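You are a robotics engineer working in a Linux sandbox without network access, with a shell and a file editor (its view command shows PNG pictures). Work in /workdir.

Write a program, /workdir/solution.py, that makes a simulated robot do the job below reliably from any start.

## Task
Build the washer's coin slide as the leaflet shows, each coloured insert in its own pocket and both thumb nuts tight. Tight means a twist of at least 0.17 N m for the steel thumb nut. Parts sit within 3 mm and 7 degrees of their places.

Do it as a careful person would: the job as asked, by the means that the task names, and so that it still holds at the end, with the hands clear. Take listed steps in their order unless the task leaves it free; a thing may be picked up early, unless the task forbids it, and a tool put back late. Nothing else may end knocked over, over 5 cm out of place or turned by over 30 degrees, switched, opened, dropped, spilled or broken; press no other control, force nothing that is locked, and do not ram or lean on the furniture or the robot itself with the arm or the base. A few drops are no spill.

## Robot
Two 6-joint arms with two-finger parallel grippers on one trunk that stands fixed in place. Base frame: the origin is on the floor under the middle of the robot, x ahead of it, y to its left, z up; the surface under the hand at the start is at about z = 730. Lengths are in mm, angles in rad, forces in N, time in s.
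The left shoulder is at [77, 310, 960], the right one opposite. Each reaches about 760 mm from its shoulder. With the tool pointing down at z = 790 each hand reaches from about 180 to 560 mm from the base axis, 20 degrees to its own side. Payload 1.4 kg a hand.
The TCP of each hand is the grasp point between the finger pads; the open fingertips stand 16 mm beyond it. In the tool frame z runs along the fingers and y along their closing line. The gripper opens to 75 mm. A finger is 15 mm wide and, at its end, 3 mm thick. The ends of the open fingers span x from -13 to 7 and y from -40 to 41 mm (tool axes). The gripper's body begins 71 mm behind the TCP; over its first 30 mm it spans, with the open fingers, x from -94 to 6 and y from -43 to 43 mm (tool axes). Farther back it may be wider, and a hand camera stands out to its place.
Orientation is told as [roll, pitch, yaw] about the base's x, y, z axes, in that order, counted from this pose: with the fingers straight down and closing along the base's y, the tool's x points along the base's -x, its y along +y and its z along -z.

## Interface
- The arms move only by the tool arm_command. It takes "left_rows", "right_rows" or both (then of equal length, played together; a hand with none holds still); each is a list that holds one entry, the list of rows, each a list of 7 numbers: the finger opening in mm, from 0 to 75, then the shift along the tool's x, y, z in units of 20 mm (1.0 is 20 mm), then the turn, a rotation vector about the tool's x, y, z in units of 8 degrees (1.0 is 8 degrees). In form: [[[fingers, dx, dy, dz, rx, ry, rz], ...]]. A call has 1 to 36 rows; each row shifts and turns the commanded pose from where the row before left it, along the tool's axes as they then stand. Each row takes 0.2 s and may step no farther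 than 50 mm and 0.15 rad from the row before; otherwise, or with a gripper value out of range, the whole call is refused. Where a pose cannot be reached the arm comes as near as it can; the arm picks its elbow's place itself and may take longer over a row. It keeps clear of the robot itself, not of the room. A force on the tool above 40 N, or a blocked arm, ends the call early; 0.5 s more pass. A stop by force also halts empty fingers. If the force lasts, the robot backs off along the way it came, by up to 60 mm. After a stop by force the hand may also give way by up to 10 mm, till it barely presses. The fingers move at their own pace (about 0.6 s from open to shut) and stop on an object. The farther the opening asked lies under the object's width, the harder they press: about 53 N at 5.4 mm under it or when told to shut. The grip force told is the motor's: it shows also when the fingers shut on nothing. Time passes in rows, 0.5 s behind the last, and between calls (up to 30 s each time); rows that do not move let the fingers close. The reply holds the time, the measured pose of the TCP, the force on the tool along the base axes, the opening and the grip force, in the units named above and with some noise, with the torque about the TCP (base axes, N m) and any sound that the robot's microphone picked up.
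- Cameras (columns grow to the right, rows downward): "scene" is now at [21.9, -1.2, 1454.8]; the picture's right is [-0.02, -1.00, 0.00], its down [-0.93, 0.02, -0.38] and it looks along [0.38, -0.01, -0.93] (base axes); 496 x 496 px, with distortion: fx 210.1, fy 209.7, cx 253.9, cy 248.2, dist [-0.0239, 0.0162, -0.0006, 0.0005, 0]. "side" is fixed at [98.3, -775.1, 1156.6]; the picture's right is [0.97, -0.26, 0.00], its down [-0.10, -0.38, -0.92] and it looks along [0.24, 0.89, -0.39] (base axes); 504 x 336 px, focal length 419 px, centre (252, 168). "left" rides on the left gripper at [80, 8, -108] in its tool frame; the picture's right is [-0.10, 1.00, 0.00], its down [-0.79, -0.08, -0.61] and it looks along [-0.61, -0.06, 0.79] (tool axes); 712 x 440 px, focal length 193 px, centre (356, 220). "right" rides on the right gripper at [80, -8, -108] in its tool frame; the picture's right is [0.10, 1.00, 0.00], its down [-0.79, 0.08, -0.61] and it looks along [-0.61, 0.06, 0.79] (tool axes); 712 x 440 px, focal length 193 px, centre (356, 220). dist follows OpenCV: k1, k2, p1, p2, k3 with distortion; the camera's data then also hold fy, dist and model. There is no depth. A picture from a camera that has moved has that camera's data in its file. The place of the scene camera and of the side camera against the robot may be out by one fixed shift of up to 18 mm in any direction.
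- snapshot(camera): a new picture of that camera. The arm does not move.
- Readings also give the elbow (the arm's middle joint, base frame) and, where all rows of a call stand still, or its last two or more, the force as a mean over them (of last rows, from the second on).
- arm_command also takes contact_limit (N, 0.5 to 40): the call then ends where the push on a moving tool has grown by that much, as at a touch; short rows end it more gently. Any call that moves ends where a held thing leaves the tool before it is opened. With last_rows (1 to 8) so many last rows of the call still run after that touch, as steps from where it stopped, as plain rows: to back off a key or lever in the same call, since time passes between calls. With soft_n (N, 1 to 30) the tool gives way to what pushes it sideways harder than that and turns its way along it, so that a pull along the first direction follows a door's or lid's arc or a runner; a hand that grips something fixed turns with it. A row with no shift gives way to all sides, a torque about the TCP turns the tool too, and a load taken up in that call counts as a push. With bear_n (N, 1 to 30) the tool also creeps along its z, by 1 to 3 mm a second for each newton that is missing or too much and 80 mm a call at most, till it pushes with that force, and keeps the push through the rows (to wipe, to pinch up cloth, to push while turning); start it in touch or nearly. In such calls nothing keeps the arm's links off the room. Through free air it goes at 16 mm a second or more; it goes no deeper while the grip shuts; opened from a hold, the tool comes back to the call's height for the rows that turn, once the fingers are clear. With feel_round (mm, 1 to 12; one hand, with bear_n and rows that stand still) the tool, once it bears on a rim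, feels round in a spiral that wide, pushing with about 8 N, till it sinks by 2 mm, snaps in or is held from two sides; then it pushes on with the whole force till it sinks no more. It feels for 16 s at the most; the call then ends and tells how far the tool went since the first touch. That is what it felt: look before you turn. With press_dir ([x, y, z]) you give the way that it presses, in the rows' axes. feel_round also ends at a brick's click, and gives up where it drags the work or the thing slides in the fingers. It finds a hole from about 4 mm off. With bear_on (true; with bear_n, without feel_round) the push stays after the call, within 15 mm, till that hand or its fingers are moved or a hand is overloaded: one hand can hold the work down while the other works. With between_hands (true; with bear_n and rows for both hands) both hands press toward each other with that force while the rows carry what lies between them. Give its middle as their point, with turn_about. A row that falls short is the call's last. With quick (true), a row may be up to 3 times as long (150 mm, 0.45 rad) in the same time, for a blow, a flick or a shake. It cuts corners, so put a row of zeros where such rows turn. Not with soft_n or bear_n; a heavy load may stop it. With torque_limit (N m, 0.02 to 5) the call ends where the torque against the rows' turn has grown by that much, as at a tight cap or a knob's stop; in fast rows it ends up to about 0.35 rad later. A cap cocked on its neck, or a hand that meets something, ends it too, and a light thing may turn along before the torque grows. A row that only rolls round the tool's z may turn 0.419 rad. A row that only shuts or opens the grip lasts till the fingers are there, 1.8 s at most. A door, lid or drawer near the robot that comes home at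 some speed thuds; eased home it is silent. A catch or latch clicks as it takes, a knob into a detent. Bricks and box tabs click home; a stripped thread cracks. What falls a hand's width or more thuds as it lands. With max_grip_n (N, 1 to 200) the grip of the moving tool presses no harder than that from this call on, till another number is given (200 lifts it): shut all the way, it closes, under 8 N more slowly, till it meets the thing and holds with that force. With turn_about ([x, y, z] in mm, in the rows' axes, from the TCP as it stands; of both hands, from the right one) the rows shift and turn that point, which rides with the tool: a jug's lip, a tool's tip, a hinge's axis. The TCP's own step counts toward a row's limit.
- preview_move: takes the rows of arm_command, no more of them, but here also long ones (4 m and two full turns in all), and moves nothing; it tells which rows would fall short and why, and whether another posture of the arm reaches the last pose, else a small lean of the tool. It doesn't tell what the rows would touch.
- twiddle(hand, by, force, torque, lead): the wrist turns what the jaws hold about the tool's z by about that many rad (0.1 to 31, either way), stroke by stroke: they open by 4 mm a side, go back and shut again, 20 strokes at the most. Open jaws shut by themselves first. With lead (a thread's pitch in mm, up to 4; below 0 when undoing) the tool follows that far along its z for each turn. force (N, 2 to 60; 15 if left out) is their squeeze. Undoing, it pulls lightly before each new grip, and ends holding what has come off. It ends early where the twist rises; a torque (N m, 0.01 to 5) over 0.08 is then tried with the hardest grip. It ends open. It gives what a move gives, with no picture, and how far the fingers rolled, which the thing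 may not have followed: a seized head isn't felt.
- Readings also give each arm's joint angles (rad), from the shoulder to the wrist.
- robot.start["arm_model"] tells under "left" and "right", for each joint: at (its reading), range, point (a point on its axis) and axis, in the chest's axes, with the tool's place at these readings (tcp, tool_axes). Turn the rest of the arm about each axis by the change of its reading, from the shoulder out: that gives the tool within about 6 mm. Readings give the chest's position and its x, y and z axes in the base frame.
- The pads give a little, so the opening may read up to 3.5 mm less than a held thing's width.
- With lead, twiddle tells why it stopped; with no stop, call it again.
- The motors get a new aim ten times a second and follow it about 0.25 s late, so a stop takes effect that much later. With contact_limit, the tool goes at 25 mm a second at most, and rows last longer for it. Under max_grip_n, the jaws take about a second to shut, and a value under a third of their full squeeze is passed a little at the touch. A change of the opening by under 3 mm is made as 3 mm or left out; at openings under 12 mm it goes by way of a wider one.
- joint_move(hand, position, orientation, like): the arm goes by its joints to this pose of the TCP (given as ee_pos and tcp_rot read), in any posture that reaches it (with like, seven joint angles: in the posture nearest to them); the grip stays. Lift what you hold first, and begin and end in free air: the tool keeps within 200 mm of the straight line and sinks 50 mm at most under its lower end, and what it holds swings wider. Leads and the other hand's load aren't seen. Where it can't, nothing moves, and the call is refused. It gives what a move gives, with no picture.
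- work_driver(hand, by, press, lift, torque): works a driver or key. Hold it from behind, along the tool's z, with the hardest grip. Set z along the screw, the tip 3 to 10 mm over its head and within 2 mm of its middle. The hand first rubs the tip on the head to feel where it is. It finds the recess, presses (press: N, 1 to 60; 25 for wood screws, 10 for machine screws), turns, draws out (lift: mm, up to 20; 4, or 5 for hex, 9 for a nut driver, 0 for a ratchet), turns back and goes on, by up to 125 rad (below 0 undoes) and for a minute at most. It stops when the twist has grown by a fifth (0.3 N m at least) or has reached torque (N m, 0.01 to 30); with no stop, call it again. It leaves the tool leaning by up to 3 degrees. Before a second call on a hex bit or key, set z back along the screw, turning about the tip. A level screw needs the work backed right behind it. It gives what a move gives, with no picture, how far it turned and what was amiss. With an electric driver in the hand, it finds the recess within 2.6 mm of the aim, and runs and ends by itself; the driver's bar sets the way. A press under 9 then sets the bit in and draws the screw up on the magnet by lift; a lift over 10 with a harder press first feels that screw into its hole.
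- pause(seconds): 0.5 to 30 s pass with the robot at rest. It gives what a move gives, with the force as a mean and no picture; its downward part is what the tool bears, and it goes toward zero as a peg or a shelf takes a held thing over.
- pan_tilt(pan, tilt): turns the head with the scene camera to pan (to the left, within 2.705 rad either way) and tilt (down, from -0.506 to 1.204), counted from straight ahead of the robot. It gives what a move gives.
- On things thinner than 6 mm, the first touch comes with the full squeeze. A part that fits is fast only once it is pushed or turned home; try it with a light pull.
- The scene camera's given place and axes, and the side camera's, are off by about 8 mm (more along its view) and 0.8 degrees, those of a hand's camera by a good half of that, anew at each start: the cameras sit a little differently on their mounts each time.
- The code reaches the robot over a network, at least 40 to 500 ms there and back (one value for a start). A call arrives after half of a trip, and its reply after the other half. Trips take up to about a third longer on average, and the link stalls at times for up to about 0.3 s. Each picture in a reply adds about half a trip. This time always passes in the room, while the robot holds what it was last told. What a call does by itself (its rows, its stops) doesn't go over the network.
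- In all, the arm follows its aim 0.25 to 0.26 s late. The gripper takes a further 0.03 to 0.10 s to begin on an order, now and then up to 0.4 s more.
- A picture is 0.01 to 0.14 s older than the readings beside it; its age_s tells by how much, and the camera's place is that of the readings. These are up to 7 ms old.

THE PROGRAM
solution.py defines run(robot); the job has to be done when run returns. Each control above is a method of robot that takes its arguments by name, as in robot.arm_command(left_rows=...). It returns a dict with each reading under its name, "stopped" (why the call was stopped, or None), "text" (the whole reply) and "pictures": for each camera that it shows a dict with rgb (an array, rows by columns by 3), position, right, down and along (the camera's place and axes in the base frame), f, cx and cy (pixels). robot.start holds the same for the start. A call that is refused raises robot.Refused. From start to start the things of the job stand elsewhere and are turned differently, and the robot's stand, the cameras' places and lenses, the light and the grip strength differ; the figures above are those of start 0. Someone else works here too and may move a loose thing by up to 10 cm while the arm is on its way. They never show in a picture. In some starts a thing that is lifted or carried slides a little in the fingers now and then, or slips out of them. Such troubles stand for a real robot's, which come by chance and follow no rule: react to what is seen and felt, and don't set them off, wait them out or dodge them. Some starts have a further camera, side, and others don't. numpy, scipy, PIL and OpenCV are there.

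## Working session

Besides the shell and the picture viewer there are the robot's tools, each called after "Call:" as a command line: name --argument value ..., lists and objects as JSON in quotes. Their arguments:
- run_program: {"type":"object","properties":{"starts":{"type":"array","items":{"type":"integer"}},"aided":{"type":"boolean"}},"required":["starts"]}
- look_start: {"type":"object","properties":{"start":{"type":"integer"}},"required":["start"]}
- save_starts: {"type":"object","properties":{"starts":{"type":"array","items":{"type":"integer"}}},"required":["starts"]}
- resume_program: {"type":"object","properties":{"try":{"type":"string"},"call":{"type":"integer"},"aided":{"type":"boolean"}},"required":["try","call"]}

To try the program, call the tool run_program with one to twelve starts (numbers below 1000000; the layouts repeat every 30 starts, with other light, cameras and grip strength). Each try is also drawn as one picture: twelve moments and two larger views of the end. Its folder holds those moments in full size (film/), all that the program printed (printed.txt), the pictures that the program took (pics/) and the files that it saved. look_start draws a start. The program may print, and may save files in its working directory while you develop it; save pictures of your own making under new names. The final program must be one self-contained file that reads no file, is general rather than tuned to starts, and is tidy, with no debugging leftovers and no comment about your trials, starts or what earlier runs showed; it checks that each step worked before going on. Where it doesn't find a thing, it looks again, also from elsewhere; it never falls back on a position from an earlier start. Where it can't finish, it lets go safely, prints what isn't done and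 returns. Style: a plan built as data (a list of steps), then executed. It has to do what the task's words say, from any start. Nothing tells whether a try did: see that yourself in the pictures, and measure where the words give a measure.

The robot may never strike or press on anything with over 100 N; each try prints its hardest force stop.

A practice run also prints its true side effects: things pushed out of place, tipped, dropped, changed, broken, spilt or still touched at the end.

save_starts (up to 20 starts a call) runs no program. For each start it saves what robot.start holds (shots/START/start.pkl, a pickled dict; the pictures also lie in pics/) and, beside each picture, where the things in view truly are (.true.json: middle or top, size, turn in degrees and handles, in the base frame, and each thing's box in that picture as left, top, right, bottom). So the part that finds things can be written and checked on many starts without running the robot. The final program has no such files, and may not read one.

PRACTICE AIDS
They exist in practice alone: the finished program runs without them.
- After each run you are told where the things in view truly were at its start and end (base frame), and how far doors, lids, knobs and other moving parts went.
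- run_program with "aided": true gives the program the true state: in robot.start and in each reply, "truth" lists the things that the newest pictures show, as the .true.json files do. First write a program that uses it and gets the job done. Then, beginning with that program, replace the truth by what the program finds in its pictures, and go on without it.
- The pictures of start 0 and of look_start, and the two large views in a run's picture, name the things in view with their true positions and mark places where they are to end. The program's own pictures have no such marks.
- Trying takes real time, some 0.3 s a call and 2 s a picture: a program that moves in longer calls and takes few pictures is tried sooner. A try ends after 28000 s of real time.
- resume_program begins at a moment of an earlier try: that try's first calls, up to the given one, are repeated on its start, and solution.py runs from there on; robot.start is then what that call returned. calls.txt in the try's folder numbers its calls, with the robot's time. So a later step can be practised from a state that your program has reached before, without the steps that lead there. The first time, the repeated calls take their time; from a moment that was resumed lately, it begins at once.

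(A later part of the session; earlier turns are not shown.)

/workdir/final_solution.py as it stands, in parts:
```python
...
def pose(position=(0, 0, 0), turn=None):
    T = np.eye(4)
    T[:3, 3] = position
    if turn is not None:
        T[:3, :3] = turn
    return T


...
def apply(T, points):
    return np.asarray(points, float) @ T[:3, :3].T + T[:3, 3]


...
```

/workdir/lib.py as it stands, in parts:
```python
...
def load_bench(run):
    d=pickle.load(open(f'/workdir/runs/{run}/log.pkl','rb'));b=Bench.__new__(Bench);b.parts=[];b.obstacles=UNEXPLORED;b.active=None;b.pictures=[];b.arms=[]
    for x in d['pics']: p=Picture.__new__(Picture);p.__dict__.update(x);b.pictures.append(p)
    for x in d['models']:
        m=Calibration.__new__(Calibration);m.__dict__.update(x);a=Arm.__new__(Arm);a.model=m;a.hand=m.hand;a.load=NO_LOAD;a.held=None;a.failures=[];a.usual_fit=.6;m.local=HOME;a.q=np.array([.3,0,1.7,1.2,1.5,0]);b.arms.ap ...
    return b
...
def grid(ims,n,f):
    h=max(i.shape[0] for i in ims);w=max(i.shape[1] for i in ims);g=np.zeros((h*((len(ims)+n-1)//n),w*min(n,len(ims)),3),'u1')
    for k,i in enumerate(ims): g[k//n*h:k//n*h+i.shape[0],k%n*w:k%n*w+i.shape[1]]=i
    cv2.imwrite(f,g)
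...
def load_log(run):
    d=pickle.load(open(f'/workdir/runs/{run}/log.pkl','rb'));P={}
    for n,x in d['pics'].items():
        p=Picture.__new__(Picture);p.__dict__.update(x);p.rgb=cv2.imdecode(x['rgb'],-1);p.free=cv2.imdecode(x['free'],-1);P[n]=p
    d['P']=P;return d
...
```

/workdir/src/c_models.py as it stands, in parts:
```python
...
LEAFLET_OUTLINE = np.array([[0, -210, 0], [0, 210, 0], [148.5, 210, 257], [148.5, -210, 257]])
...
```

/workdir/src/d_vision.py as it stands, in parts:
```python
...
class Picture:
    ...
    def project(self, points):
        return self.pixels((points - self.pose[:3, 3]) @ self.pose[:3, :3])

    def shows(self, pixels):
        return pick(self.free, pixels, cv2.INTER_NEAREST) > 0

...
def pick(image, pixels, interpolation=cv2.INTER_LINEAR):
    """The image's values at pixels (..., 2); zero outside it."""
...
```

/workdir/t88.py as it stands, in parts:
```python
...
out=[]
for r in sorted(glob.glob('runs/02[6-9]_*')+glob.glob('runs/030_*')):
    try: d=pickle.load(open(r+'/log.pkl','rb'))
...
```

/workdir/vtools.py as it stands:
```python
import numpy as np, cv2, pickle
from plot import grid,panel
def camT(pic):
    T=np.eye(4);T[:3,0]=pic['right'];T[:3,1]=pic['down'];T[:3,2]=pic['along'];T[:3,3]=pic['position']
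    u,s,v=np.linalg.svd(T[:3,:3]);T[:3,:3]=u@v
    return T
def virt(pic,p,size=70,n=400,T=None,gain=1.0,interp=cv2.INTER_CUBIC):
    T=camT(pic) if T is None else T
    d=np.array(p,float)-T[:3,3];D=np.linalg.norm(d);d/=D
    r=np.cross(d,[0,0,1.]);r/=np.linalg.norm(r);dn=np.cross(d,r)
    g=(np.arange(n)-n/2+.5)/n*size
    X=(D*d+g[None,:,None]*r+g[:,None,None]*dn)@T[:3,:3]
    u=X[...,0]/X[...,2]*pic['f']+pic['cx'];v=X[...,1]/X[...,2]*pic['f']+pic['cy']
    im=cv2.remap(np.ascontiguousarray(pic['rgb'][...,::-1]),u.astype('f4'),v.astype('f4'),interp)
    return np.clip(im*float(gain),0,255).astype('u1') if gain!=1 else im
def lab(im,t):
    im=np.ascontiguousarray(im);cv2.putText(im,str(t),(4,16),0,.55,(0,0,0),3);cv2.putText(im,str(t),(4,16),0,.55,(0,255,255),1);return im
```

View /workdir/v/a.png

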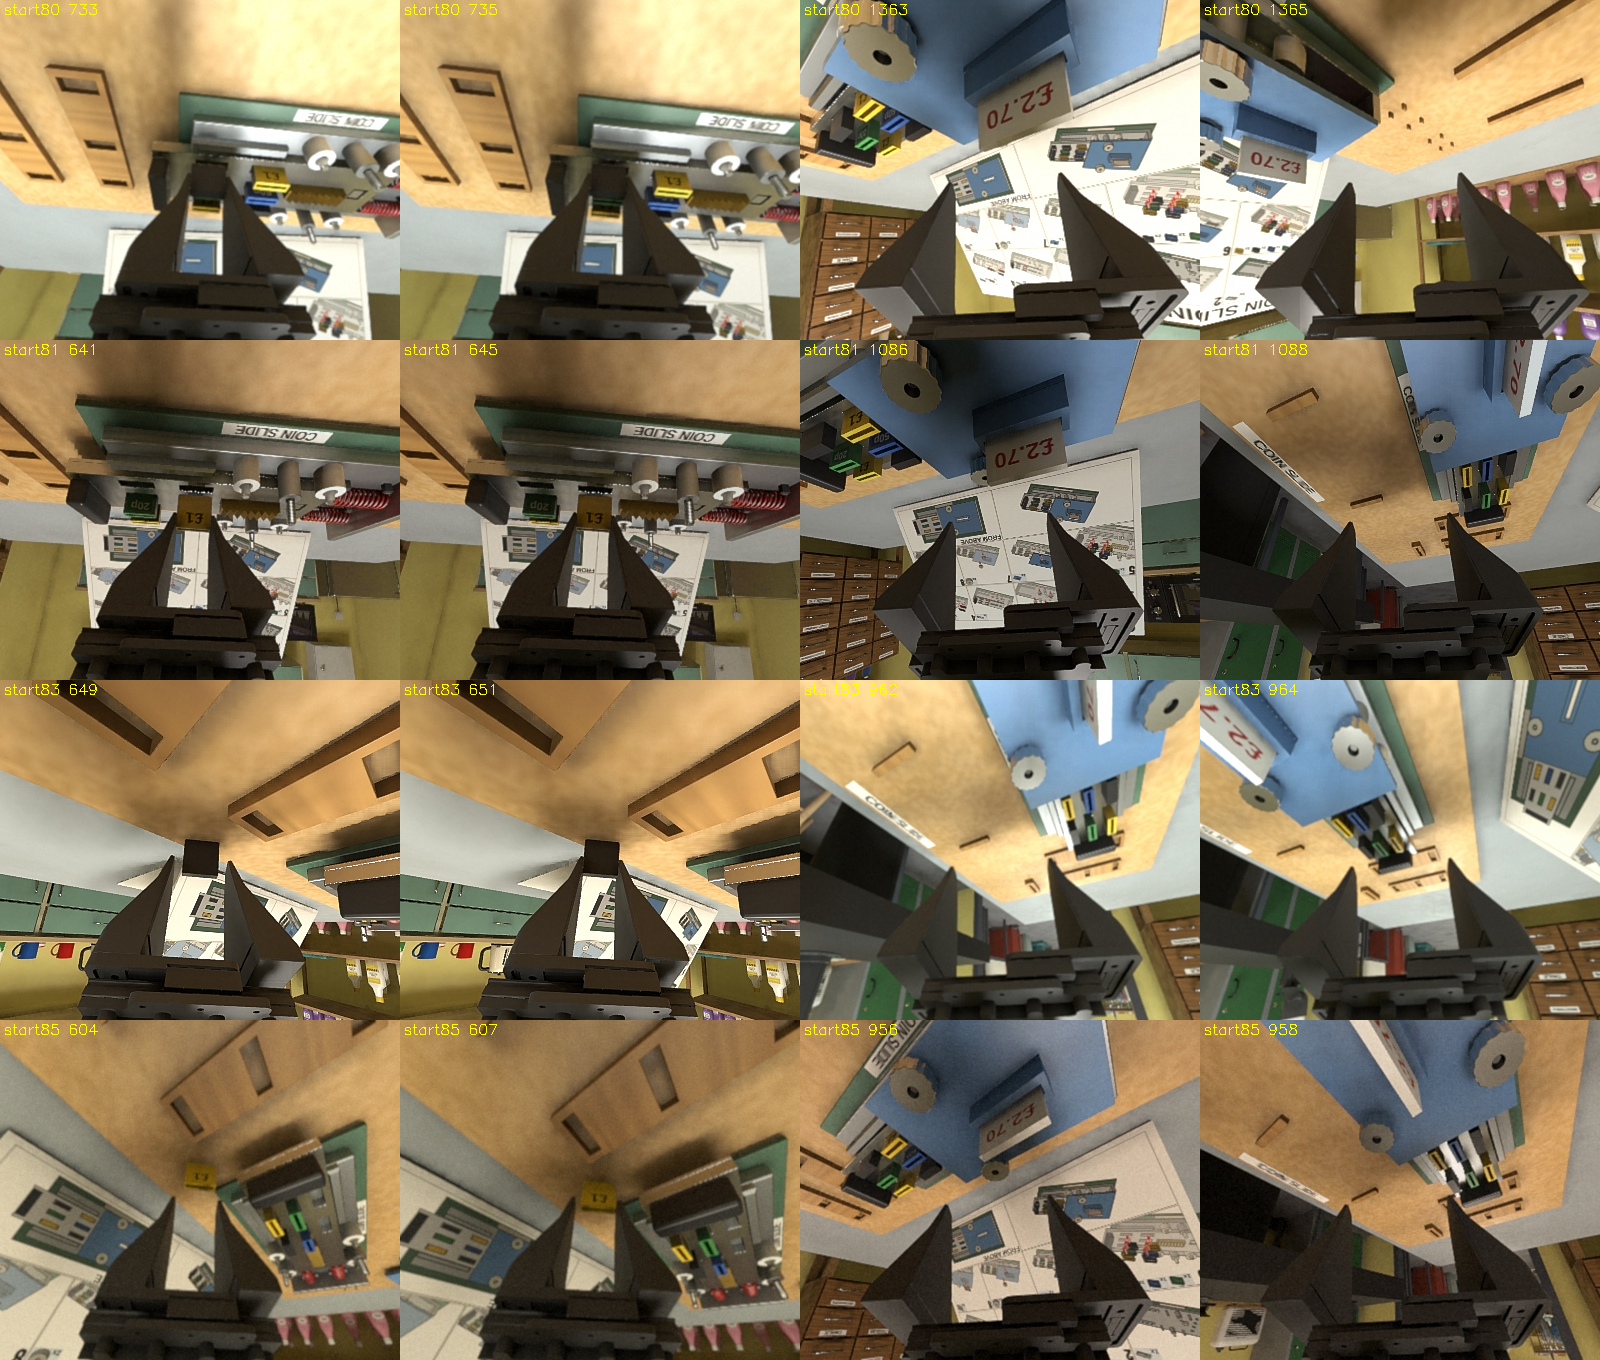

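```bash
cd /workdir; grep -n "LEAFLET_OUTLINE =" -A2 src/*.py; cat > t89.py <<'E'
from lib import *
ims=[];done=set()
for r in sorted(glob.glob('runs/02[0-9]_*')+glob.glob('runs/030_*'))[::-1]:
    s=int(r.split('start')[1])%30
    if s in done: continue
    try: d=load_log(r[5:])
    except Exception: continue
    if not d['obstacles']: continue
    done.add(s);C=apply(d['obstacles'][0],LEAFLET_OUTLINE)
    lo=C[np.argsort(C[:,2])[:2]];hi=C[np.argsort(C[:,2])[2:]];lo=lo[np.argsort(-lo[:,1])];hi=hi[np.argsort(-hi[:,1])]
    u,v=np.meshgrid(np.linspace(.68,1,260),np.linspace(.33,0,200));X=lo[0]+u[...,None]*(lo[1]-lo[0])+v[...,None]*(hi[0]-lo[0])
    G=X[40:160:20,80:220:20].reshape(-1,3)
    def q(p):
        ok=p.shows(p.project(G)).mean();return ok**8/np.linalg.norm(p.pose[:3,3]-G.mean(0))*(p.pose[2,3]>110)
    p=max(d['P'].values(),key=q);im=np.ascontiguousarray(pick(p.rgb,p.project(X),cv2.INTER_CUBIC)[...,::-1]);im=np.clip(im*(235/np.percentile(im,90)),0,255).astype('u1')
    cv2.putText(im,str(s),(3,18),0,.7,(0,0,255),2);ims.append(im)
grid(ims,6,'v/a.png');print(sorted(done))
E
export OMP_NUM_THREADS=1 OPENBLAS_NUM_THREADS=1; python t89.py
```

```text
src/c_models.py:167:LEAFLET_OUTLINE = np.array([[0, -210, 0], [0, 210, 0], [148.5, 210, 257], [148.5, -210, 257]])
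src/c_models.py-168-LEAFLET = Shape(50.0).solid(raised(rectangle(-9, 170, -213, 213), TABLE_Z),
src/c_models.py-169-                            raised(rectangle(148, 170, -213, 213), 262), ())
[0, 2, 3, 4, 6, 7, 8, 9, 10, 11, 12, 13, 14, 15, 16, 17, 18, 19, 22, 24, 26, 28]
```

View /workdir/v/a.png

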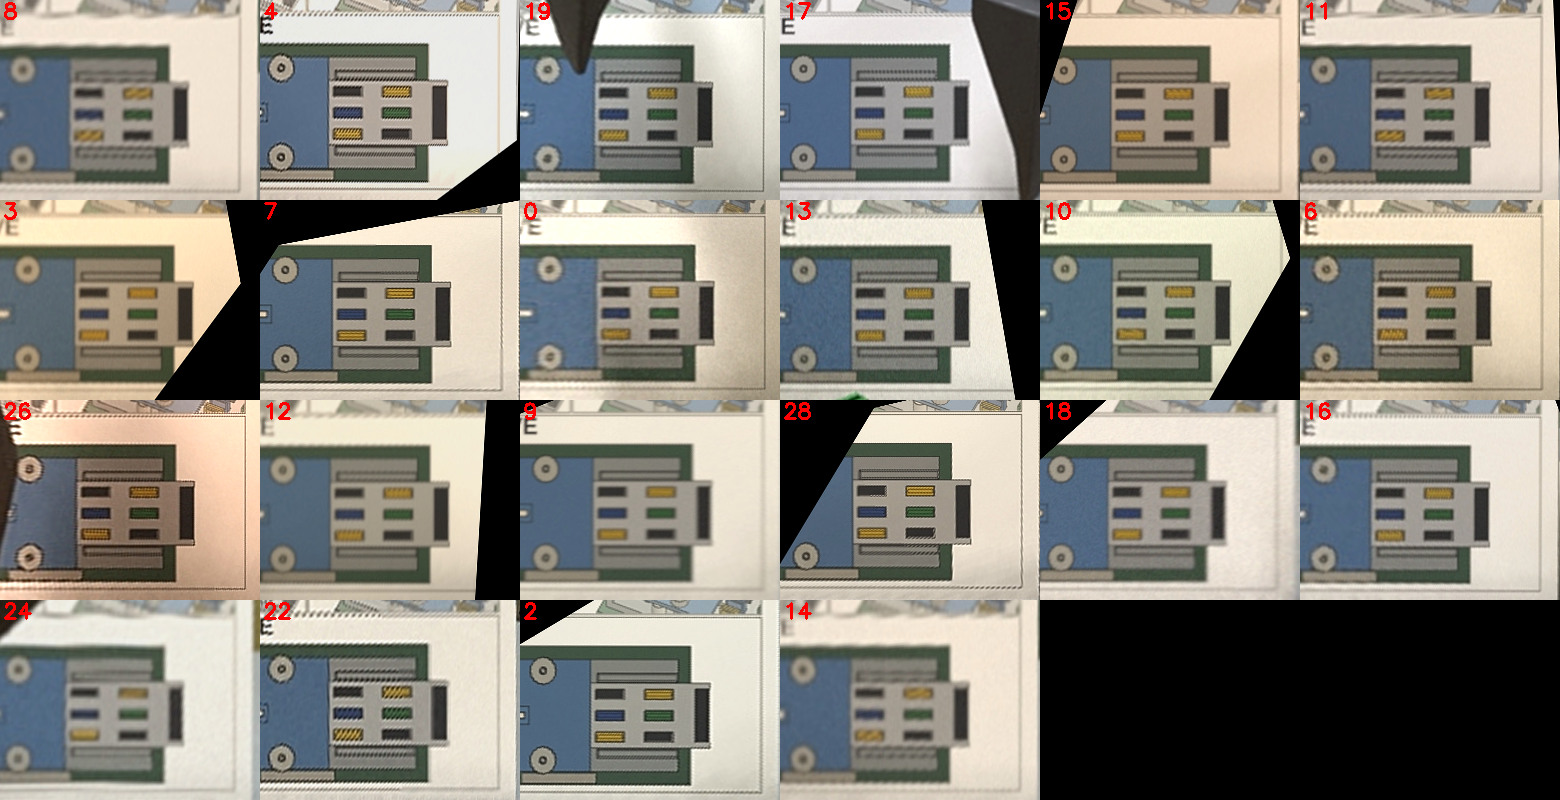

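Call:
run_program --starts '[87,89,84,63,62,74]'

```text
start 87: the program ran to its end; ended at 2578 s after 1134 calls; force stops 0; side effects: none; picture: runs/032_start87/film.png
truly, at the start (base frame, mm): coin carrier middle [226.0, -57.0, 762.0], turned 73.0 degrees; guide roller middle [335.0, -88.0, 749.0], turned -74.0 degrees; guide roller middle [547.0, 227.0, 749.0], turned 174.0 degrees; guide roller middle [504.0, 208.0, 749.0], turned 48.0 degrees; guide roller middle [530.0, 63.0, 749.0], turned -147.0 degrees; return spring middle [372.0, 116.0, 748.0], turned -73.0 degrees; return spring middle [550.0, 162.0, 748.0], turned -132.0 degrees; ratchet bar middle [433.0, -411.0, 749.0], turned 114.0 degrees; yellow coin insert middle [310.0, -374.0, 753.0], turned 82.0 degrees; black blank insert middle [223.0, -264.0, 753.0], turned -6.0 degrees; blue coin insert middle [498.0, -390.0, 753.0], turned -160.0 degrees; green coin insert middle [494.0, -259.0, 753.0], turned 130.0 degrees; black blank insert middle [323.0, 28.0, 753.0], turned -115.0 degrees; yellow coin insert middle [524.0, -184.0, 753.0], turned -50.0 degrees; chute cover middle [320.0, 246.0, 756.0], turned -48.0 degrees; price plate middle [281.0, -328.0, 761.0], turned -95.0 degrees
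truly, at the end (base frame, mm): coin carrier middle [423.0, -103.0, 777.0], turned -94.0 degrees; guide roller middle [469.0, -19.0, 769.0], turned 110.0 degrees; guide roller middle [387.0, -73.0, 769.0], turned 144.0 degrees; guide roller middle [391.0, -13.0, 769.0], turned 62.0 degrees; guide roller middle [464.0, -79.0, 769.0], turned -118.0 degrees; return spring middle [415.0, 24.0, 768.0], turned -94.0 degrees; return spring middle [452.0, 20.0, 768.0], turned 86.0 degrees; ratchet bar middle [427.0, -61.0, 773.0], turned -95.0 degrees; yellow coin insert middle [438.0, -157.0, 776.0], turned 87.0 degrees; black blank insert middle [401.0, -153.0, 776.0], turned -94.0 degrees; blue coin insert middle [423.0, -110.0, 776.0], turned -95.0 degrees; green coin insert middle [420.0, -155.0, 776.0], turned 85.0 degrees; black blank insert middle [442.0, -111.0, 776.0], turned -94.0 degrees; yellow coin insert middle [404.0, -108.0, 776.0], turned -95.0 degrees; chute cover middle [429.0, -19.0, 799.0], turned -94.0 degrees; price plate middle [431.0, -6.0, 817.0], turned -94.0 degrees
 179 s: the guide roller is in place
 218 s: the guide roller is in place
 256 s: the guide roller is in place
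 293 s: the guide roller is in place
1154 s: the coin carrier slid too far in the fingers; trying again
1295 s: the coin carrier is in place
1349 s: the ratchet bar is in place
1404 s: the return spring is in place
1440 s: the return spring is in place
1494 s: the black insert is in place
1525 s: the yellow insert is in place
1563 s: the blue insert is in place
1597 s: the green insert is in place
1628 s: the yellow insert is in place
1694 s: the black insert is in place
1760 s: the chute cover is in place
2012 s: the nut holds against 0.32 N m
2018 s: the thumb nut is in place
2081 s: the fingers missed the thumb nut; trying again
2099 s: there is no way to take the thumb nut; trying again
2125 s: there is no way to take the thumb nut; trying again
2166 s: the fingers did not get down beside the thumb nut; trying again
2490 s: the nut holds against 0.39 N m
2496 s: the thumb nut is in place
2558 s: the price plate is in place
The coin slide is built and both nuts are tight.

start 89: the program ran to its end; ended at 2236 s after 943 calls; force stops 0; side effects: none; picture: runs/032_start89/film.png
truly, at the start (base frame, mm): coin carrier middle [366.0, 131.0, 764.0], turned -53.0 degrees; guide roller middle [428.0, -74.0, 749.0], turned 73.0 degrees; guide roller middle [613.0, 207.0, 749.0], turned 25.0 degrees; guide roller middle [634.0, 398.0, 739.0], turned 1.0 degrees; guide roller middle [561.0, 365.0, 749.0], turned 39.0 degrees; return spring middle [557.0, 216.0, 748.0], turned -32.0 degrees; return spring middle [622.0, 125.0, 748.0], turned 88.0 degrees; ratchet bar middle [273.0, -145.0, 740.0], turned -86.0 degrees; yellow coin insert middle [642.0, -199.0, 734.0], turned -89.0 degrees; black blank insert middle [499.0, -179.0, 753.0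], turned -6.0 degrees; blue coin insert middle [370.0, -260.0, 753.0], turned 36.0 degrees; green coin insert middle [439.0, -159.0, 753.0], turned -154.0 degrees; black blank insert middle [309.0, -2.0, 753.0], turned 26.0 degrees; yellow coin insert middle [380.0, -143.0, 753.0], turned -10.0 degrees; chute cover middle [404.0, 342.0, 759.0], turned -128.0 degrees; price plate middle [388.0, -206.0, 761.0], turned -94.0 degrees
truly, at the end (base frame, mm): coin carrier middle [526.0, 19.0, 777.0], turned -94.0 degrees; guide roller middle [571.0, 102.0, 769.0], turned 5.0 degrees; guide roller middle [567.0, 43.0, 769.0], turned 86.0 degrees; guide roller middle [489.0, 48.0, 769.0], turned -169.0 degrees; guide roller middle [493.0, 108.0, 769.0], turned -6.0 degrees; return spring middle [516.0, 144.0, 768.0], turned -94.0 degrees; return spring middle [554.0, 143.0, 768.0], turned 85.0 degrees; ratchet bar middle [529.0, 59.0, 773.0], turned -94.0 degrees; yellow coin insert middle [506.0, 13.0, 776.0], turned -94.0 degrees; black blank insert middle [503.0, -32.0, 776.0], turned -94.0 degrees; blue coin insert middle [525.0, 12.0, 776.0], turned 85.0 degrees; green coin insert middle [522.0, -34.0, 776.0], turned -94.0 degrees; black blank insert middle [544.0, 11.0, 776.0], turned 86.0 degrees; yellow coin insert middle [541.0, -35.0, 776.0], turned -94.0 degrees; chute cover middle [531.0, 100.0, 799.0], turned -94.0 degrees; price plate middle [533.0, 114.0, 817.0], turned -94.0 degrees
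 190 s: the guide roller is in place
 232 s: the guide roller is in place
 274 s: the guide roller is in place
 348 s: the guide roller is in place
 597 s: the coin carrier slid too far in the fingers; trying again
 760 s: the coin carrier is in place
 845 s: the ratchet bar is in place
 886 s: the return spring is in place
 967 s: the return spring is in place
1034 s: the black insert is in place
1084 s: the yellow insert is in place
1132 s: the blue insert is in place
1184 s: the green insert is in place
1347 s: the yellow insert is in place
1409 s: the black insert is in place
1474 s: the chute cover is in place
1806 s: the nut holds against 0.32 N m
1814 s: the thumb nut is in place
2138 s: the nut holds against 0.36 N m
2145 s: the thumb nut is in place
2216 s: the price plate is in place
The coin slide is built and both nuts are tight.

start 84: the program ran to its end; ended at 2027 s after 999 calls; force stops 0; side effects: none; picture: runs/032_start84/film.png
truly, at the start (base frame, mm): coin carrier middle [368.0, -37.0, 765.0], turned -91.0 degrees; guide roller middle [530.0, 126.0, 749.0], turned -4.0 degrees; guide roller middle [427.0, -13.0, 749.0], turned 153.0 degrees; guide roller middle [624.0, 122.0, 749.0], turned 20.0 degrees; guide roller middle [445.0, 319.0, 739.0], turned -4.0 degrees; return spring middle [570.0, 272.0, 748.0], turned 155.0 degrees; return spring middle [649.0, 229.0, 738.0], turned 85.0 degrees; ratchet bar middle [613.0, -169.0, 750.0], turned -86.0 degrees; yellow coin insert middle [428.0, -49.0, 753.0], turned -135.0 degrees; black blank insert middle [276.0, -163.0, 743.0], turned 142.0 degrees; blue coin insert middle [624.0, -13.0, 753.0], turned 28.0 degrees; green coin insert middle [276.0, -55.0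, 743.0], turned -36.0 degrees; black blank insert middle [406.0, -398.0, 743.0], turned 1.0 degrees; yellow coin insert middle [318.0, -237.0, 753.0], turned -47.0 degrees; chute cover middle [378.0, 183.0, 761.0], turned -91.0 degrees; price plate middle [396.0, -298.0, 761.0], turned -91.0 degrees
truly, at the end (base frame, mm): coin carrier middle [523.0, -67.0, 777.0], turned -91.0 degrees; guide roller middle [562.0, -42.0, 769.0], turned 93.0 degrees; guide roller middle [564.0, 18.0, 769.0], turned -163.0 degrees; guide roller middle [485.0, 20.0, 769.0], turned -56.0 degrees; guide roller middle [485.0, -40.0, 769.0], turned -75.0 degrees; return spring middle [544.0, 59.0, 768.0], turned 89.0 degrees; return spring middle [506.0, 58.0, 768.0], turned 89.0 degrees; ratchet bar middle [524.0, -27.0, 773.0], turned -91.0 degrees; yellow coin insert middle [503.0, -73.0, 776.0], turned -91.0 degrees; black blank insert middle [541.0, -74.0, 776.0], turned 88.0 degrees; blue coin insert middle [523.0, -75.0, 776.0], turned 89.0 degrees; green coin insert middle [521.0, -121.0, 776.0], turned -91.0 degrees; black blank insert middle [502.0, -119.0, 776.0], turned -91.0 degrees; yellow coin insert middle [540.0, -120.0, 776.0], turned -91.0 degrees; chute cover middle [524.0, 15.0, 799.0], turned -91.0 degrees; price plate middle [524.0, 28.0, 817.0], turned -91.0 degrees
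 190 s: the guide roller is in place
 222 s: the guide roller is in place
 272 s: the guide roller is in place
 333 s: the guide roller is in place
 376 s: the coin carrier is in place
 410 s: the ratchet bar is in place
 465 s: the return spring is in place
 577 s: the return spring is in place
 694 s: the black insert is in place
 728 s: the yellow insert is in place
 773 s: the blue insert is in place
 863 s: the green insert is in place
 897 s: the yellow insert is in place
 971 s: the black insert is in place
1034 s: the chute cover is in place
1417 s: the nut holds against 0.50 N m
1424 s: the thumb nut is in place
1890 s: the nut holds against 0.43 N m
1900 s: the thumb nut is in place
2010 s: the price plate is in place
The coin slide is built and both nuts are tight.

start 63: the program ran to its end; ended at 2188 s after 1084 calls; force stops 0; side effects: none; picture: runs/032_start63/film.png
truly, at the start (base frame, mm): coin carrier middle [381.0, -25.0, 765.0], turned -92.0 degrees; guide roller middle [620.0, 177.0, 749.0], turned -82.0 degrees; guide roller middle [413.0, 291.0, 749.0], turned -60.0 degrees; guide roller middle [624.0, -108.0, 749.0], turned 20.0 degrees; guide roller middle [323.0, 247.0, 749.0], turned 178.0 degrees; return spring middle [485.0, 215.0, 748.0], turned -102.0 degrees; return spring middle [325.0, -27.0, 748.0], turned -103.0 degrees; ratchet bar middle [610.0, -192.0, 750.0], turned 140.0 degrees; yellow coin insert middle [446.0, -118.0, 753.0], turned -97.0 degrees; black blank insert middle [518.0, -335.0, 753.0], turned 146.0 degrees; blue coin insert middle [448.0, -50.0, 753.0], turned -116.0 degrees; green coin insert middle [445.0, -364.0, 743.0], turned 0.0 degrees; black blank insert middle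 [641.0, 14.0, 753.0], turned 97.0 degrees; yellow coin insert middle [481.0, -169.0, 753.0], turned -124.0 degrees; chute cover middle [393.0, 195.0, 761.0], turned -92.0 degrees; price plate middle [405.0, -286.0, 761.0], turned -92.0 degrees
truly, at the end (base frame, mm): coin carrier middle [535.0, -56.0, 777.0], turned -92.0 degrees; guide roller middle [497.0, -28.0, 769.0], turned -103.0 degrees; guide roller middle [499.0, 31.0, 769.0], turned -134.0 degrees; guide roller middle [577.0, 29.0, 769.0], turned -46.0 degrees; guide roller middle [575.0, -31.0, 769.0], turned 134.0 degrees; return spring middle [558.0, 68.0, 768.0], turned -92.0 degrees; return spring middle [520.0, 69.0, 768.0], turned -92.0 degrees; ratchet bar middle [536.0, -16.0, 773.0], turned -92.0 degrees; yellow coin insert middle [552.0, -109.0, 776.0], turned -92.0 degrees; black blank insert middle [513.0, -108.0, 776.0], turned 89.0 degrees; blue coin insert middle [535.0, -63.0, 776.0], turned -92.0 degrees; green coin insert middle [533.0, -109.0, 776.0], turned 88.0 degrees; black blank insert middle [553.0, -65.0, 776.0], turned 88.0 degrees; yellow coin insert middle [516.0, -62.0, 776.0], turned -91.0 degrees; chute cover middle [537.0, 25.0, 799.0], turned -92.0 degrees; price plate middle [537.0, 39.0, 817.0], turned -92.0 degrees
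 147 s: the guide roller is not there; trying again
 284 s: the guide roller is in place
 324 s: the fingers did not get over the guide roller; trying again
 396 s: the guide roller is in place
 439 s: the guide roller is in place
 475 s: the guide roller is in place
 526 s: the coin carrier is in place
 599 s: the ratchet bar is in place
 645 s: the return spring is in place
 773 s: the return spring is in place
 903 s: the black insert is in place
 973 s: the yellow insert is in place
1003 s: the blue insert is in place
1086 s: the green insert is in place
1143 s: the yellow insert is in place
1231 s: the black insert is in place
1298 s: the chute cover is in place
1713 s: the nut holds against 0.33 N m
1720 s: the thumb nut is in place
2094 s: the nut holds against 0.37 N m
2102 s: the thumb nut is in place
2169 s: the price plate is in place
The coin slide is built and both nuts are tight.

start 62: the program ran to its end; ended at 1828 s after 888 calls; force stops 0; side effects: none; picture: runs/032_start62/film.png
truly, at the start (base frame, mm): coin carrier middle [293.0, -71.0, 765.0], turned 84.0 degrees; guide roller middle [565.0, 207.0, 749.0], turned -70.0 degrees; guide roller middle [470.0, 143.0, 749.0], turned -52.0 degrees; guide roller middle [542.0, 253.0, 749.0], turned 51.0 degrees; guide roller middle [502.0, 276.0, 749.0], turned -141.0 degrees; return spring middle [415.0, 270.0, 748.0], turned 81.0 degrees; return spring middle [502.0, 203.0, 748.0], turned 26.0 degrees; ratchet bar middle [476.0, -275.0, 750.0], turned -14.0 degrees; yellow coin insert middle [542.0, -292.0, 753.0], turned 65.0 degrees; black blank insert middle [561.0, -50.0, 753.0], turned -169.0 degrees; blue coin insert middle [229.0, -291.0, 753.0], turned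 -166.0 degrees; green coin insert middle [546.0, -198.0, 753.0], turned 15.0 degrees; black blank insert middle [247.0, -334.0, 753.0], turned -85.0 degrees; yellow coin insert middle [363.0, -340.0, 753.0], turned -132.0 degrees; chute cover middle [302.0, 164.0, 761.0], turned 108.0 degrees; price plate middle [336.0, -308.0, 761.0], turned -90.0 degrees
truly, at the end (base frame, mm): coin carrier middle [460.0, -75.0, 777.0], turned -90.0 degrees; guide roller middle [498.0, -48.0, 769.0], turned -1.0 degrees; guide roller middle [499.0, 11.0, 769.0], turned -37.0 degrees; guide roller middle [420.0, -48.0, 769.0], turned 35.0 degrees; guide roller middle [421.0, 12.0, 769.0], turned -138.0 degrees; return spring middle [441.0, 49.0, 768.0], turned -91.0 degrees; return spring middle [479.0, 50.0, 768.0], turned -91.0 degrees; ratchet bar middle [460.0, -34.0, 773.0], turned 90.0 degrees; yellow coin insert middle [441.0, -82.0, 776.0], turned 90.0 degrees; black blank insert middle [479.0, -82.0, 776.0], turned -90.0 degrees; blue coin insert middle [460.0, -82.0, 776.0], turned -90.0 degrees; green coin insert middle [460.0, -128.0, 776.0], turned 90.0 degrees; black blank insert middle [441.0, -128.0, 776.0], turned -91.0 degrees; yellow coin insert middle [479.0, -128.0, 776.0], turned -90.0 degrees; chute cover middle [460.0, 7.0, 799.0], turned -90.0 degrees; price plate middle [460.0, 20.0, 817.0], turned -90.0 degrees
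 195 s: the guide roller is in place
 234 s: the guide roller is in place
 272 s: the guide roller is in place
 309 s: the guide roller is in place
 433 s: the coin carrier is in place
 511 s: the ratchet bar is in place
 555 s: the return spring is in place
 608 s: the return spring is in place
 653 s: the black insert is in place
 720 s: the yellow insert is in place
 762 s: the blue insert is in place
 814 s: the green insert is in place
 851 s: the yellow insert is in place
 887 s: the black insert is in place
 967 s: the chute cover slid too far in the fingers; trying again
1137 s: the chute cover is in place
1452 s: the nut holds against 0.51 N m
1460 s: the thumb nut is in place
1721 s: the nut holds against 0.32 N m
1728 s: the thumb nut is in place
1807 s: the price plate is in place
The coin slide is built and both nuts are tight.

start 74: the program ran to its end; ended at 1730 s after 822 calls; force stops 0; side effects: none; picture: runs/032_start74/film.png
truly, at the start (base frame, mm): coin carrier middle [373.0, 68.0, 765.0], turned -91.0 degrees; guide roller middle [369.0, 191.0, 749.0], turned -5.0 degrees; guide roller middle [287.0, 264.0, 739.0], turned 67.0 degrees; guide roller middle [629.0, 51.0, 749.0], turned -32.0 degrees; guide roller middle [585.0, 244.0, 749.0], turned -7.0 degrees; return spring middle [461.0, 349.0, 748.0], turned -110.0 degrees; return spring middle [523.0, 267.0, 748.0], turned 63.0 degrees; ratchet bar middle [338.0, -232.0, 750.0], turned 106.0 degrees; yellow coin insert middle [438.0, -224.0, 753.0], turned -32.0 degrees; black blank insert middle [430.0, -72.0, 753.0], turned 31.0 degrees; blue coin insert middle [391.0, -265.0, 743.0], turned 166.0 degrees; green coin insert middle [538.0, -246.0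, 753.0], turned -73.0 degrees; black blank insert middle [626.0, 11.0, 753.0], turned -35.0 degrees; yellow coin insert middle [657.0, -207.0, 734.0], turned 78.0 degrees; chute cover middle [367.0, 319.0, 760.0], turned -92.0 degrees; price plate middle [403.0, -192.0, 761.0], turned -91.0 degrees
truly, at the end (base frame, mm): coin carrier middle [527.0, 40.0, 777.0], turned -91.0 degrees; guide roller middle [566.0, 67.0, 769.0], turned -51.0 degrees; guide roller middle [567.0, 126.0, 769.0], turned 154.0 degrees; guide roller middle [489.0, 127.0, 769.0], turned -102.0 degrees; guide roller middle [489.0, 67.0, 769.0], turned 102.0 degrees; return spring middle [510.0, 166.0, 768.0], turned 89.0 degrees; return spring middle [547.0, 166.0, 768.0], turned -91.0 degrees; ratchet bar middle [528.0, 81.0, 773.0], turned 89.0 degrees; yellow coin insert middle [545.0, -13.0, 776.0], turned -91.0 degrees; black blank insert middle [507.0, -13.0, 776.0], turned -91.0 degrees; blue coin insert middle [527.0, 34.0, 776.0], turned 89.0 degrees; green coin insert middle [527.0, -13.0, 776.0], turned -90.0 degrees; black blank insert middle [545.0, 32.0, 776.0], turned -91.0 degrees; yellow coin insert middle [507.0, 34.0, 776.0], turned 90.0 degrees; chute cover middle [527.0, 122.0, 799.0], turned -91.0 degrees; price plate middle [527.0, 135.0, 817.0], turned -90.0 degrees
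 184 s: the guide roller is in place
 224 s: the guide roller is in place
 265 s: the guide roller is in place
 316 s: the guide roller is in place
 381 s: the coin carrier is in place
 434 s: the ratchet bar is in place
 496 s: the return spring is in place
 554 s: the return spring is in place
 595 s: the black insert is in place
 629 s: the yellow insert is in place
 708 s: the blue insert is in place
 757 s: the green insert is in place
 902 s: the yellow insert is in place
 947 s: the black insert is in place
1004 s: the chute cover is in place
1362 s: the nut holds against 0.32 N m
1369 s: the thumb nut is in place
1618 s: the nut holds against 0.47 N m
1624 s: the thumb nut is in place
1712 s: the price plate is in place
The coin slide is built and both nuts are tight.
```

```bash
cd /workdir; cat > ends.txt <<'E'
80|C 553 -47 777 -89;R 514 -21 769;R 513 39 769;R 591 40 769;R 592 -20 769;S 570 79 768 -89;S 532 79 768 -89;T 552 -6 773 91;Y 534 -54 776 90;K 572 -53 776 -90;B 552 -54 776 91;G 553 -100 776 91;K 535 -100 776 93;Y 573 -100 776 -90;V 553 36 799 -88;P 552 49 817 -89
81|C 572 29 777 -96;R 542 120 769;R 620 112 769;R 536 60 769;R 614 52 769;S 567 156 768 84;S 603 151 768 84;T 576 70 773 -96;Y 586 -25 776 -96;K 547 -21 776 84;B 571 23 776 84;G 567 -23 776 84;K 590 21 776 -96;Y 553 24 776 84;V 581 112 799 -95;P 583 125 817 -95
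83|C 486 131 777 -83;R 437 212 769;R 522 162 769;R 445 153 769;R 515 222 769;S 490 259 768 -83;S 453 252 768 98;Y 512 81 776 97;K 505 127 776 97;B 487 124 776 -82;G 492 78 776 -83;K 474 77 776 -83;Y 468 122 776 -83;V 475 214 799 -83;P 474 227 817 -83
85|C 493 -63 777 -93;R 537 21 769;R 456 -34 769;R 533 -39 769;R 460 26 769;S 521 61 768 87;S 482 63 768 -94;T 495 -22 773 -94;Y 474 -68 776 87;K 470 -114 776 87;B 493 -69 776 -94;G 490 -115 776 86;K 511 -71 776 -94;Y 509 -117 776 -93;V 498 20 799 -94;P 499 33 817 -93
87|C 423 -103 777 -94;R 469 -19 769;R 387 -73 769;R 391 -13 769;R 464 -79 769;S 415 24 768 -94;S 452 20 768 86;T 427 -61 773 -95;Y 438 -157 776 87;K 401 -153 776 -94;B 423 -110 776 -95;G 420 -155 776 85;K 442 -111 776 -94;Y 404 -108 776 -95;V 429 -19 799 -94;P 431 -6 817 -94
89|C 526 19 777 -94;R 571 102 769;R 567 43 769;R 489 48 769;R 493 108 769;S 516 144 768 -94;S 554 143 768 85;T 529 59 773 -94;Y 506 13 776 -94;K 503 -32 776 -94;B 525 12 776 85;G 522 -34 776 -94;K 544 11 776 86;Y 541 -35 776 -94;V 531 100 799 -94;P 533 114 817 -94
84|C 523 -67 777 -91;R 562 -42 769;R 564 18 769;R 485 20 769;R 485 -40 769;S 544 59 768 89;S 506 58 768 89;T 524 -27 773 -91;Y 503 -73 776 -91;K 541 -74 776 88;B 523 -75 776 89;G 521 -121 776 -91;K 502 -119 776 -91;Y 540 -120 776 -91;V 524 15 799 -91;P 524 28 817 -91
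63|C 535 -56 777 -92;R 497 -28 769;R 499 31 769;R 577 29 769;R 575 -31 769;S 558 68 768 -92;S 520 69 768 -92;T 536 -16 773 -92;Y 552 -109 776 -92;K 513 -108 776 89;B 535 -63 776 -92;G 533 -109 776 88;K 553 -65 776 88;Y 516 -62 776 -91;V 537 25 799 -92;P 537 39 817 -92
62|C 460 -75 777 -90;R 498 -48 769;R 499 11 769;R 420 -48 769;R 421 12 769;S 441 49 768 -91;S 479 50 768 -91;T 460 -34 773 90;Y 441 -82 776 90;K 479 -82 776 -90;B 460 -82 776 -90;G 460 -128 776 90;K 441 -128 776 -91;Y 479 -128 776 -90;V 460 7 799 -90;P 460 20 817 -90
74|C 527 40 777 -91;R 566 67 769;R 567 126 769;R 489 127 769;R 489 67 769;S 510 166 768 89;S 547 166 768 -91;T 528 81 773 89;Y 545 -13 776 -91;K 507 -13 776 -91;B 527 34 776 89;G 527 -13 776 -90;K 545 32 776 -91;Y 507 34 776 90;V 527 122 799 -91;P 527 135 817 -90
E
cat > ends.py <<'E'
import numpy as np,sys
N=dict(C=[(0,-56.5)],R=[(a,b) for a in(39,-39) for b in(30,-30)],S=[(19,69),(-19,69)],T=[(0,-15.5)],Y=[(19,-109.5),(-19,-63.5)],K=[(19,-63.5),(-19,-109.5)],B=[(0,-63.5)],G=[(0,-109.5)],V=[(0,26)],P=[(0,39)])
for l in open(sys.argv[1]):
    s,r=l.strip().split('|');P=[(x.split()[0],np.array(x.split()[1:],float)) for x in r.split(';')]
    o=np.mean([v[:2] for k,v in P if k=='R'],0);a=np.radians(P[0][1][3]+90)
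    for _ in range(2):
        z=[(k,complex(*(v[:2]-o))*np.exp(-1j*a),v) for k,v in P];m=[(k,w,min((complex(*n) for n in N[k]),key=lambda n:abs(n-w)),v) for k,w,v in z]
        a+=np.angle(sum(w*n.conjugate() for k,w,n,v in m if k in'RS'))
    print(s,'worst mm %.1f %s'%max((abs(w-n),k) for k,w,n,v in m),'worst deg %.1f %s'%max((abs((v[3]-np.degrees(a))%180-90),k) for k,w,n,v in m if len(v)>3),'carrier y %.1f'%m[0][1].imag)
E
python ends.py ends.txt
cat > endviews.py <<'E'
import sys,glob,cv2,numpy as np,re
row=[]
for r in sys.argv[1:]:
    num=lambda x:int(x.split('/')[-1].split('_')[0])
    f=sorted(glob.glob(f'/workdir/runs/{r}/pics/*_left.png')+glob.glob(f'/workdir/runs/{r}/pics/*_right.png'),key=num)
    for x in f[-3:]:
        im=cv2.resize(cv2.imread(x)[0:270,116:596],None,fx=.66,fy=.66,interpolation=cv2.INTER_AREA);cv2.putText(im,r[9:],(3,14),0,.5,(0,255,255),2);row.append(im)
cv2.imwrite('/workdir/v/a.png',np.vstack([np.hstack(row[k:k+3]) for k in range(0,len(row),3)]))
E
python endviews.py 032_start87 032_start89 032_start84 032_start63 032_start62 032_start74; cat runs/032_start87/pics/$(ls runs/032_start87/pics | grep json | sed -n 50p)
```

```text
80 worst mm 1.6 B worst deg 2.0 K carrier y -56.5
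81 worst mm 2.0 S worst deg 0.9 V carrier y -57.3
83 worst mm 1.8 V worst deg 0.9 S carrier y -56.6
85 worst mm 1.2 G worst deg 0.9 Y carrier y -56.6
87 worst mm 1.4 V worst deg 1.7 Y carrier y -57.2
89 worst mm 1.4 V worst deg 1.0 S carrier y -56.4
84 worst mm 1.7 K worst deg 1.0 K carrier y -56.0
63 worst mm 1.7 K worst deg 0.8 Y carrier y -56.3
62 worst mm 1.9 S worst deg 0.6 S carrier y -56.7
74 worst mm 1.6 K worst deg 0.5 Y carrier y -56.8
{"position": [195.1, -468.8, 892.7], "right": [0.7497, -0.6564, 0.084], "down": [-0.6274, -0.6647, 0.4055], "along": [-0.2104, -0.3568, -0.9102], "f": 193.0, "cx": 356.0, "cy": 220.0, "age_s": 0.034}
```

View /workdir/v/a.png

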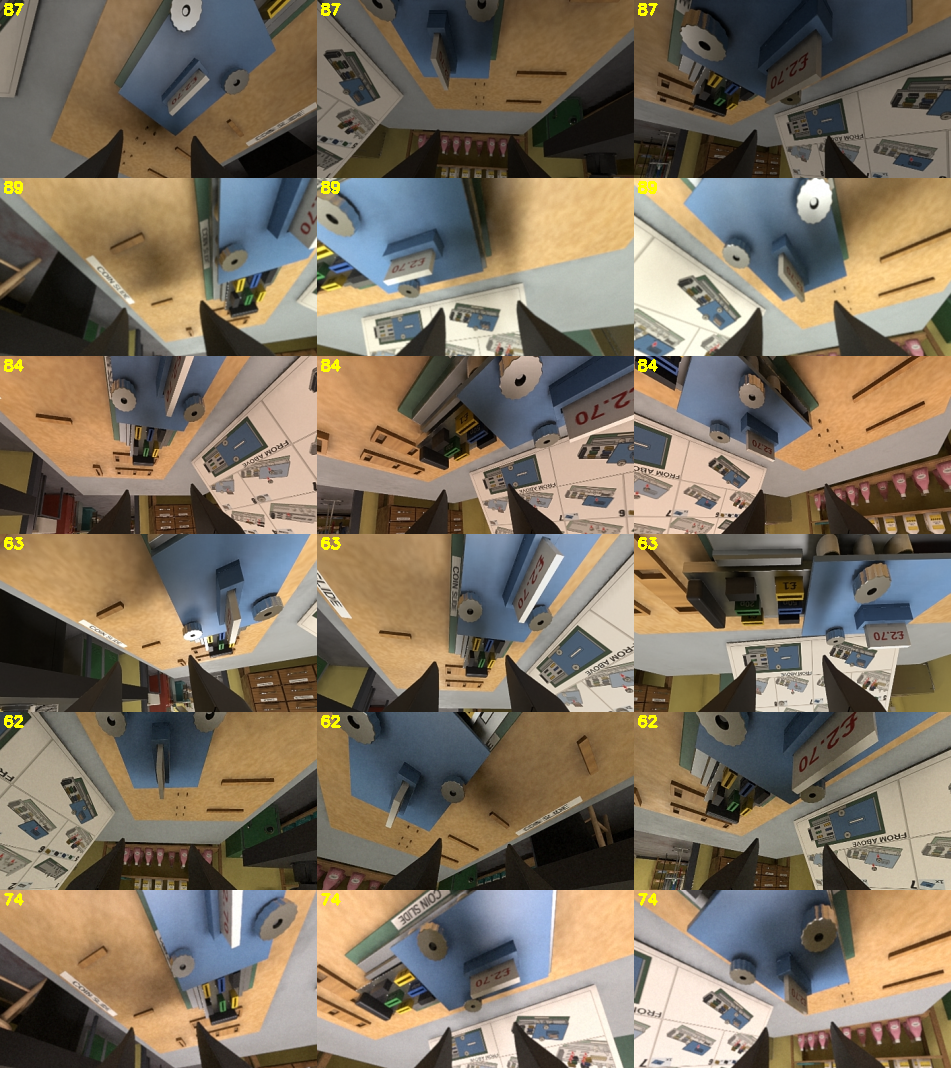

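```bash
cd /workdir; cp solution.py solution_run31.py; cat > seq.py <<'E'
import sys,glob,cv2,numpy as np
r,a,b=sys.argv[1],float(sys.argv[2]),float(sys.argv[3]);N=int(sys.argv[4]) if len(sys.argv)>4 else 30
num=lambda x:int(x.split('/')[-1].split('_')[0])
f=[x for x in sorted(glob.glob(f'/workdir/runs/{r}/pics/*.png'),key=num) if num(x)>0]
t=[float(l.split()[1]) for l in open(f'/workdir/runs/{r}/calls.txt') if 'snapshot' in l];print(len(f),len(t))
s=[(x,y) for x,y in zip(f,t) if a<=y<=b];print(len(s));s=[s[int(k)] for k in np.unique(np.linspace(0,len(s)-1,N).round())]
ims=[]
for x,y in s:
    im=cv2.imread(x)[0:330,106:606];im=cv2.resize(np.clip(im*(200/np.percentile(im,90)),0,255).astype('u1'),(300,198),interpolation=cv2.INTER_AREA);cv2.putText(im,'%.0f %s'%(y,x.split('_')[-1][0]),(3,16),0,.55,(0,0,255),2);ims.append(im)
ims+=[0*ims[0]]*(-len(ims)%6);cv2.imwrite('/workdir/v/a.png',np.vstack([np.hstack(ims[k:k+6]) for k in range(0,len(ims),6)]))
E
python seq.py 032_start87 293 1295 42
```

```text
368 368
104
```

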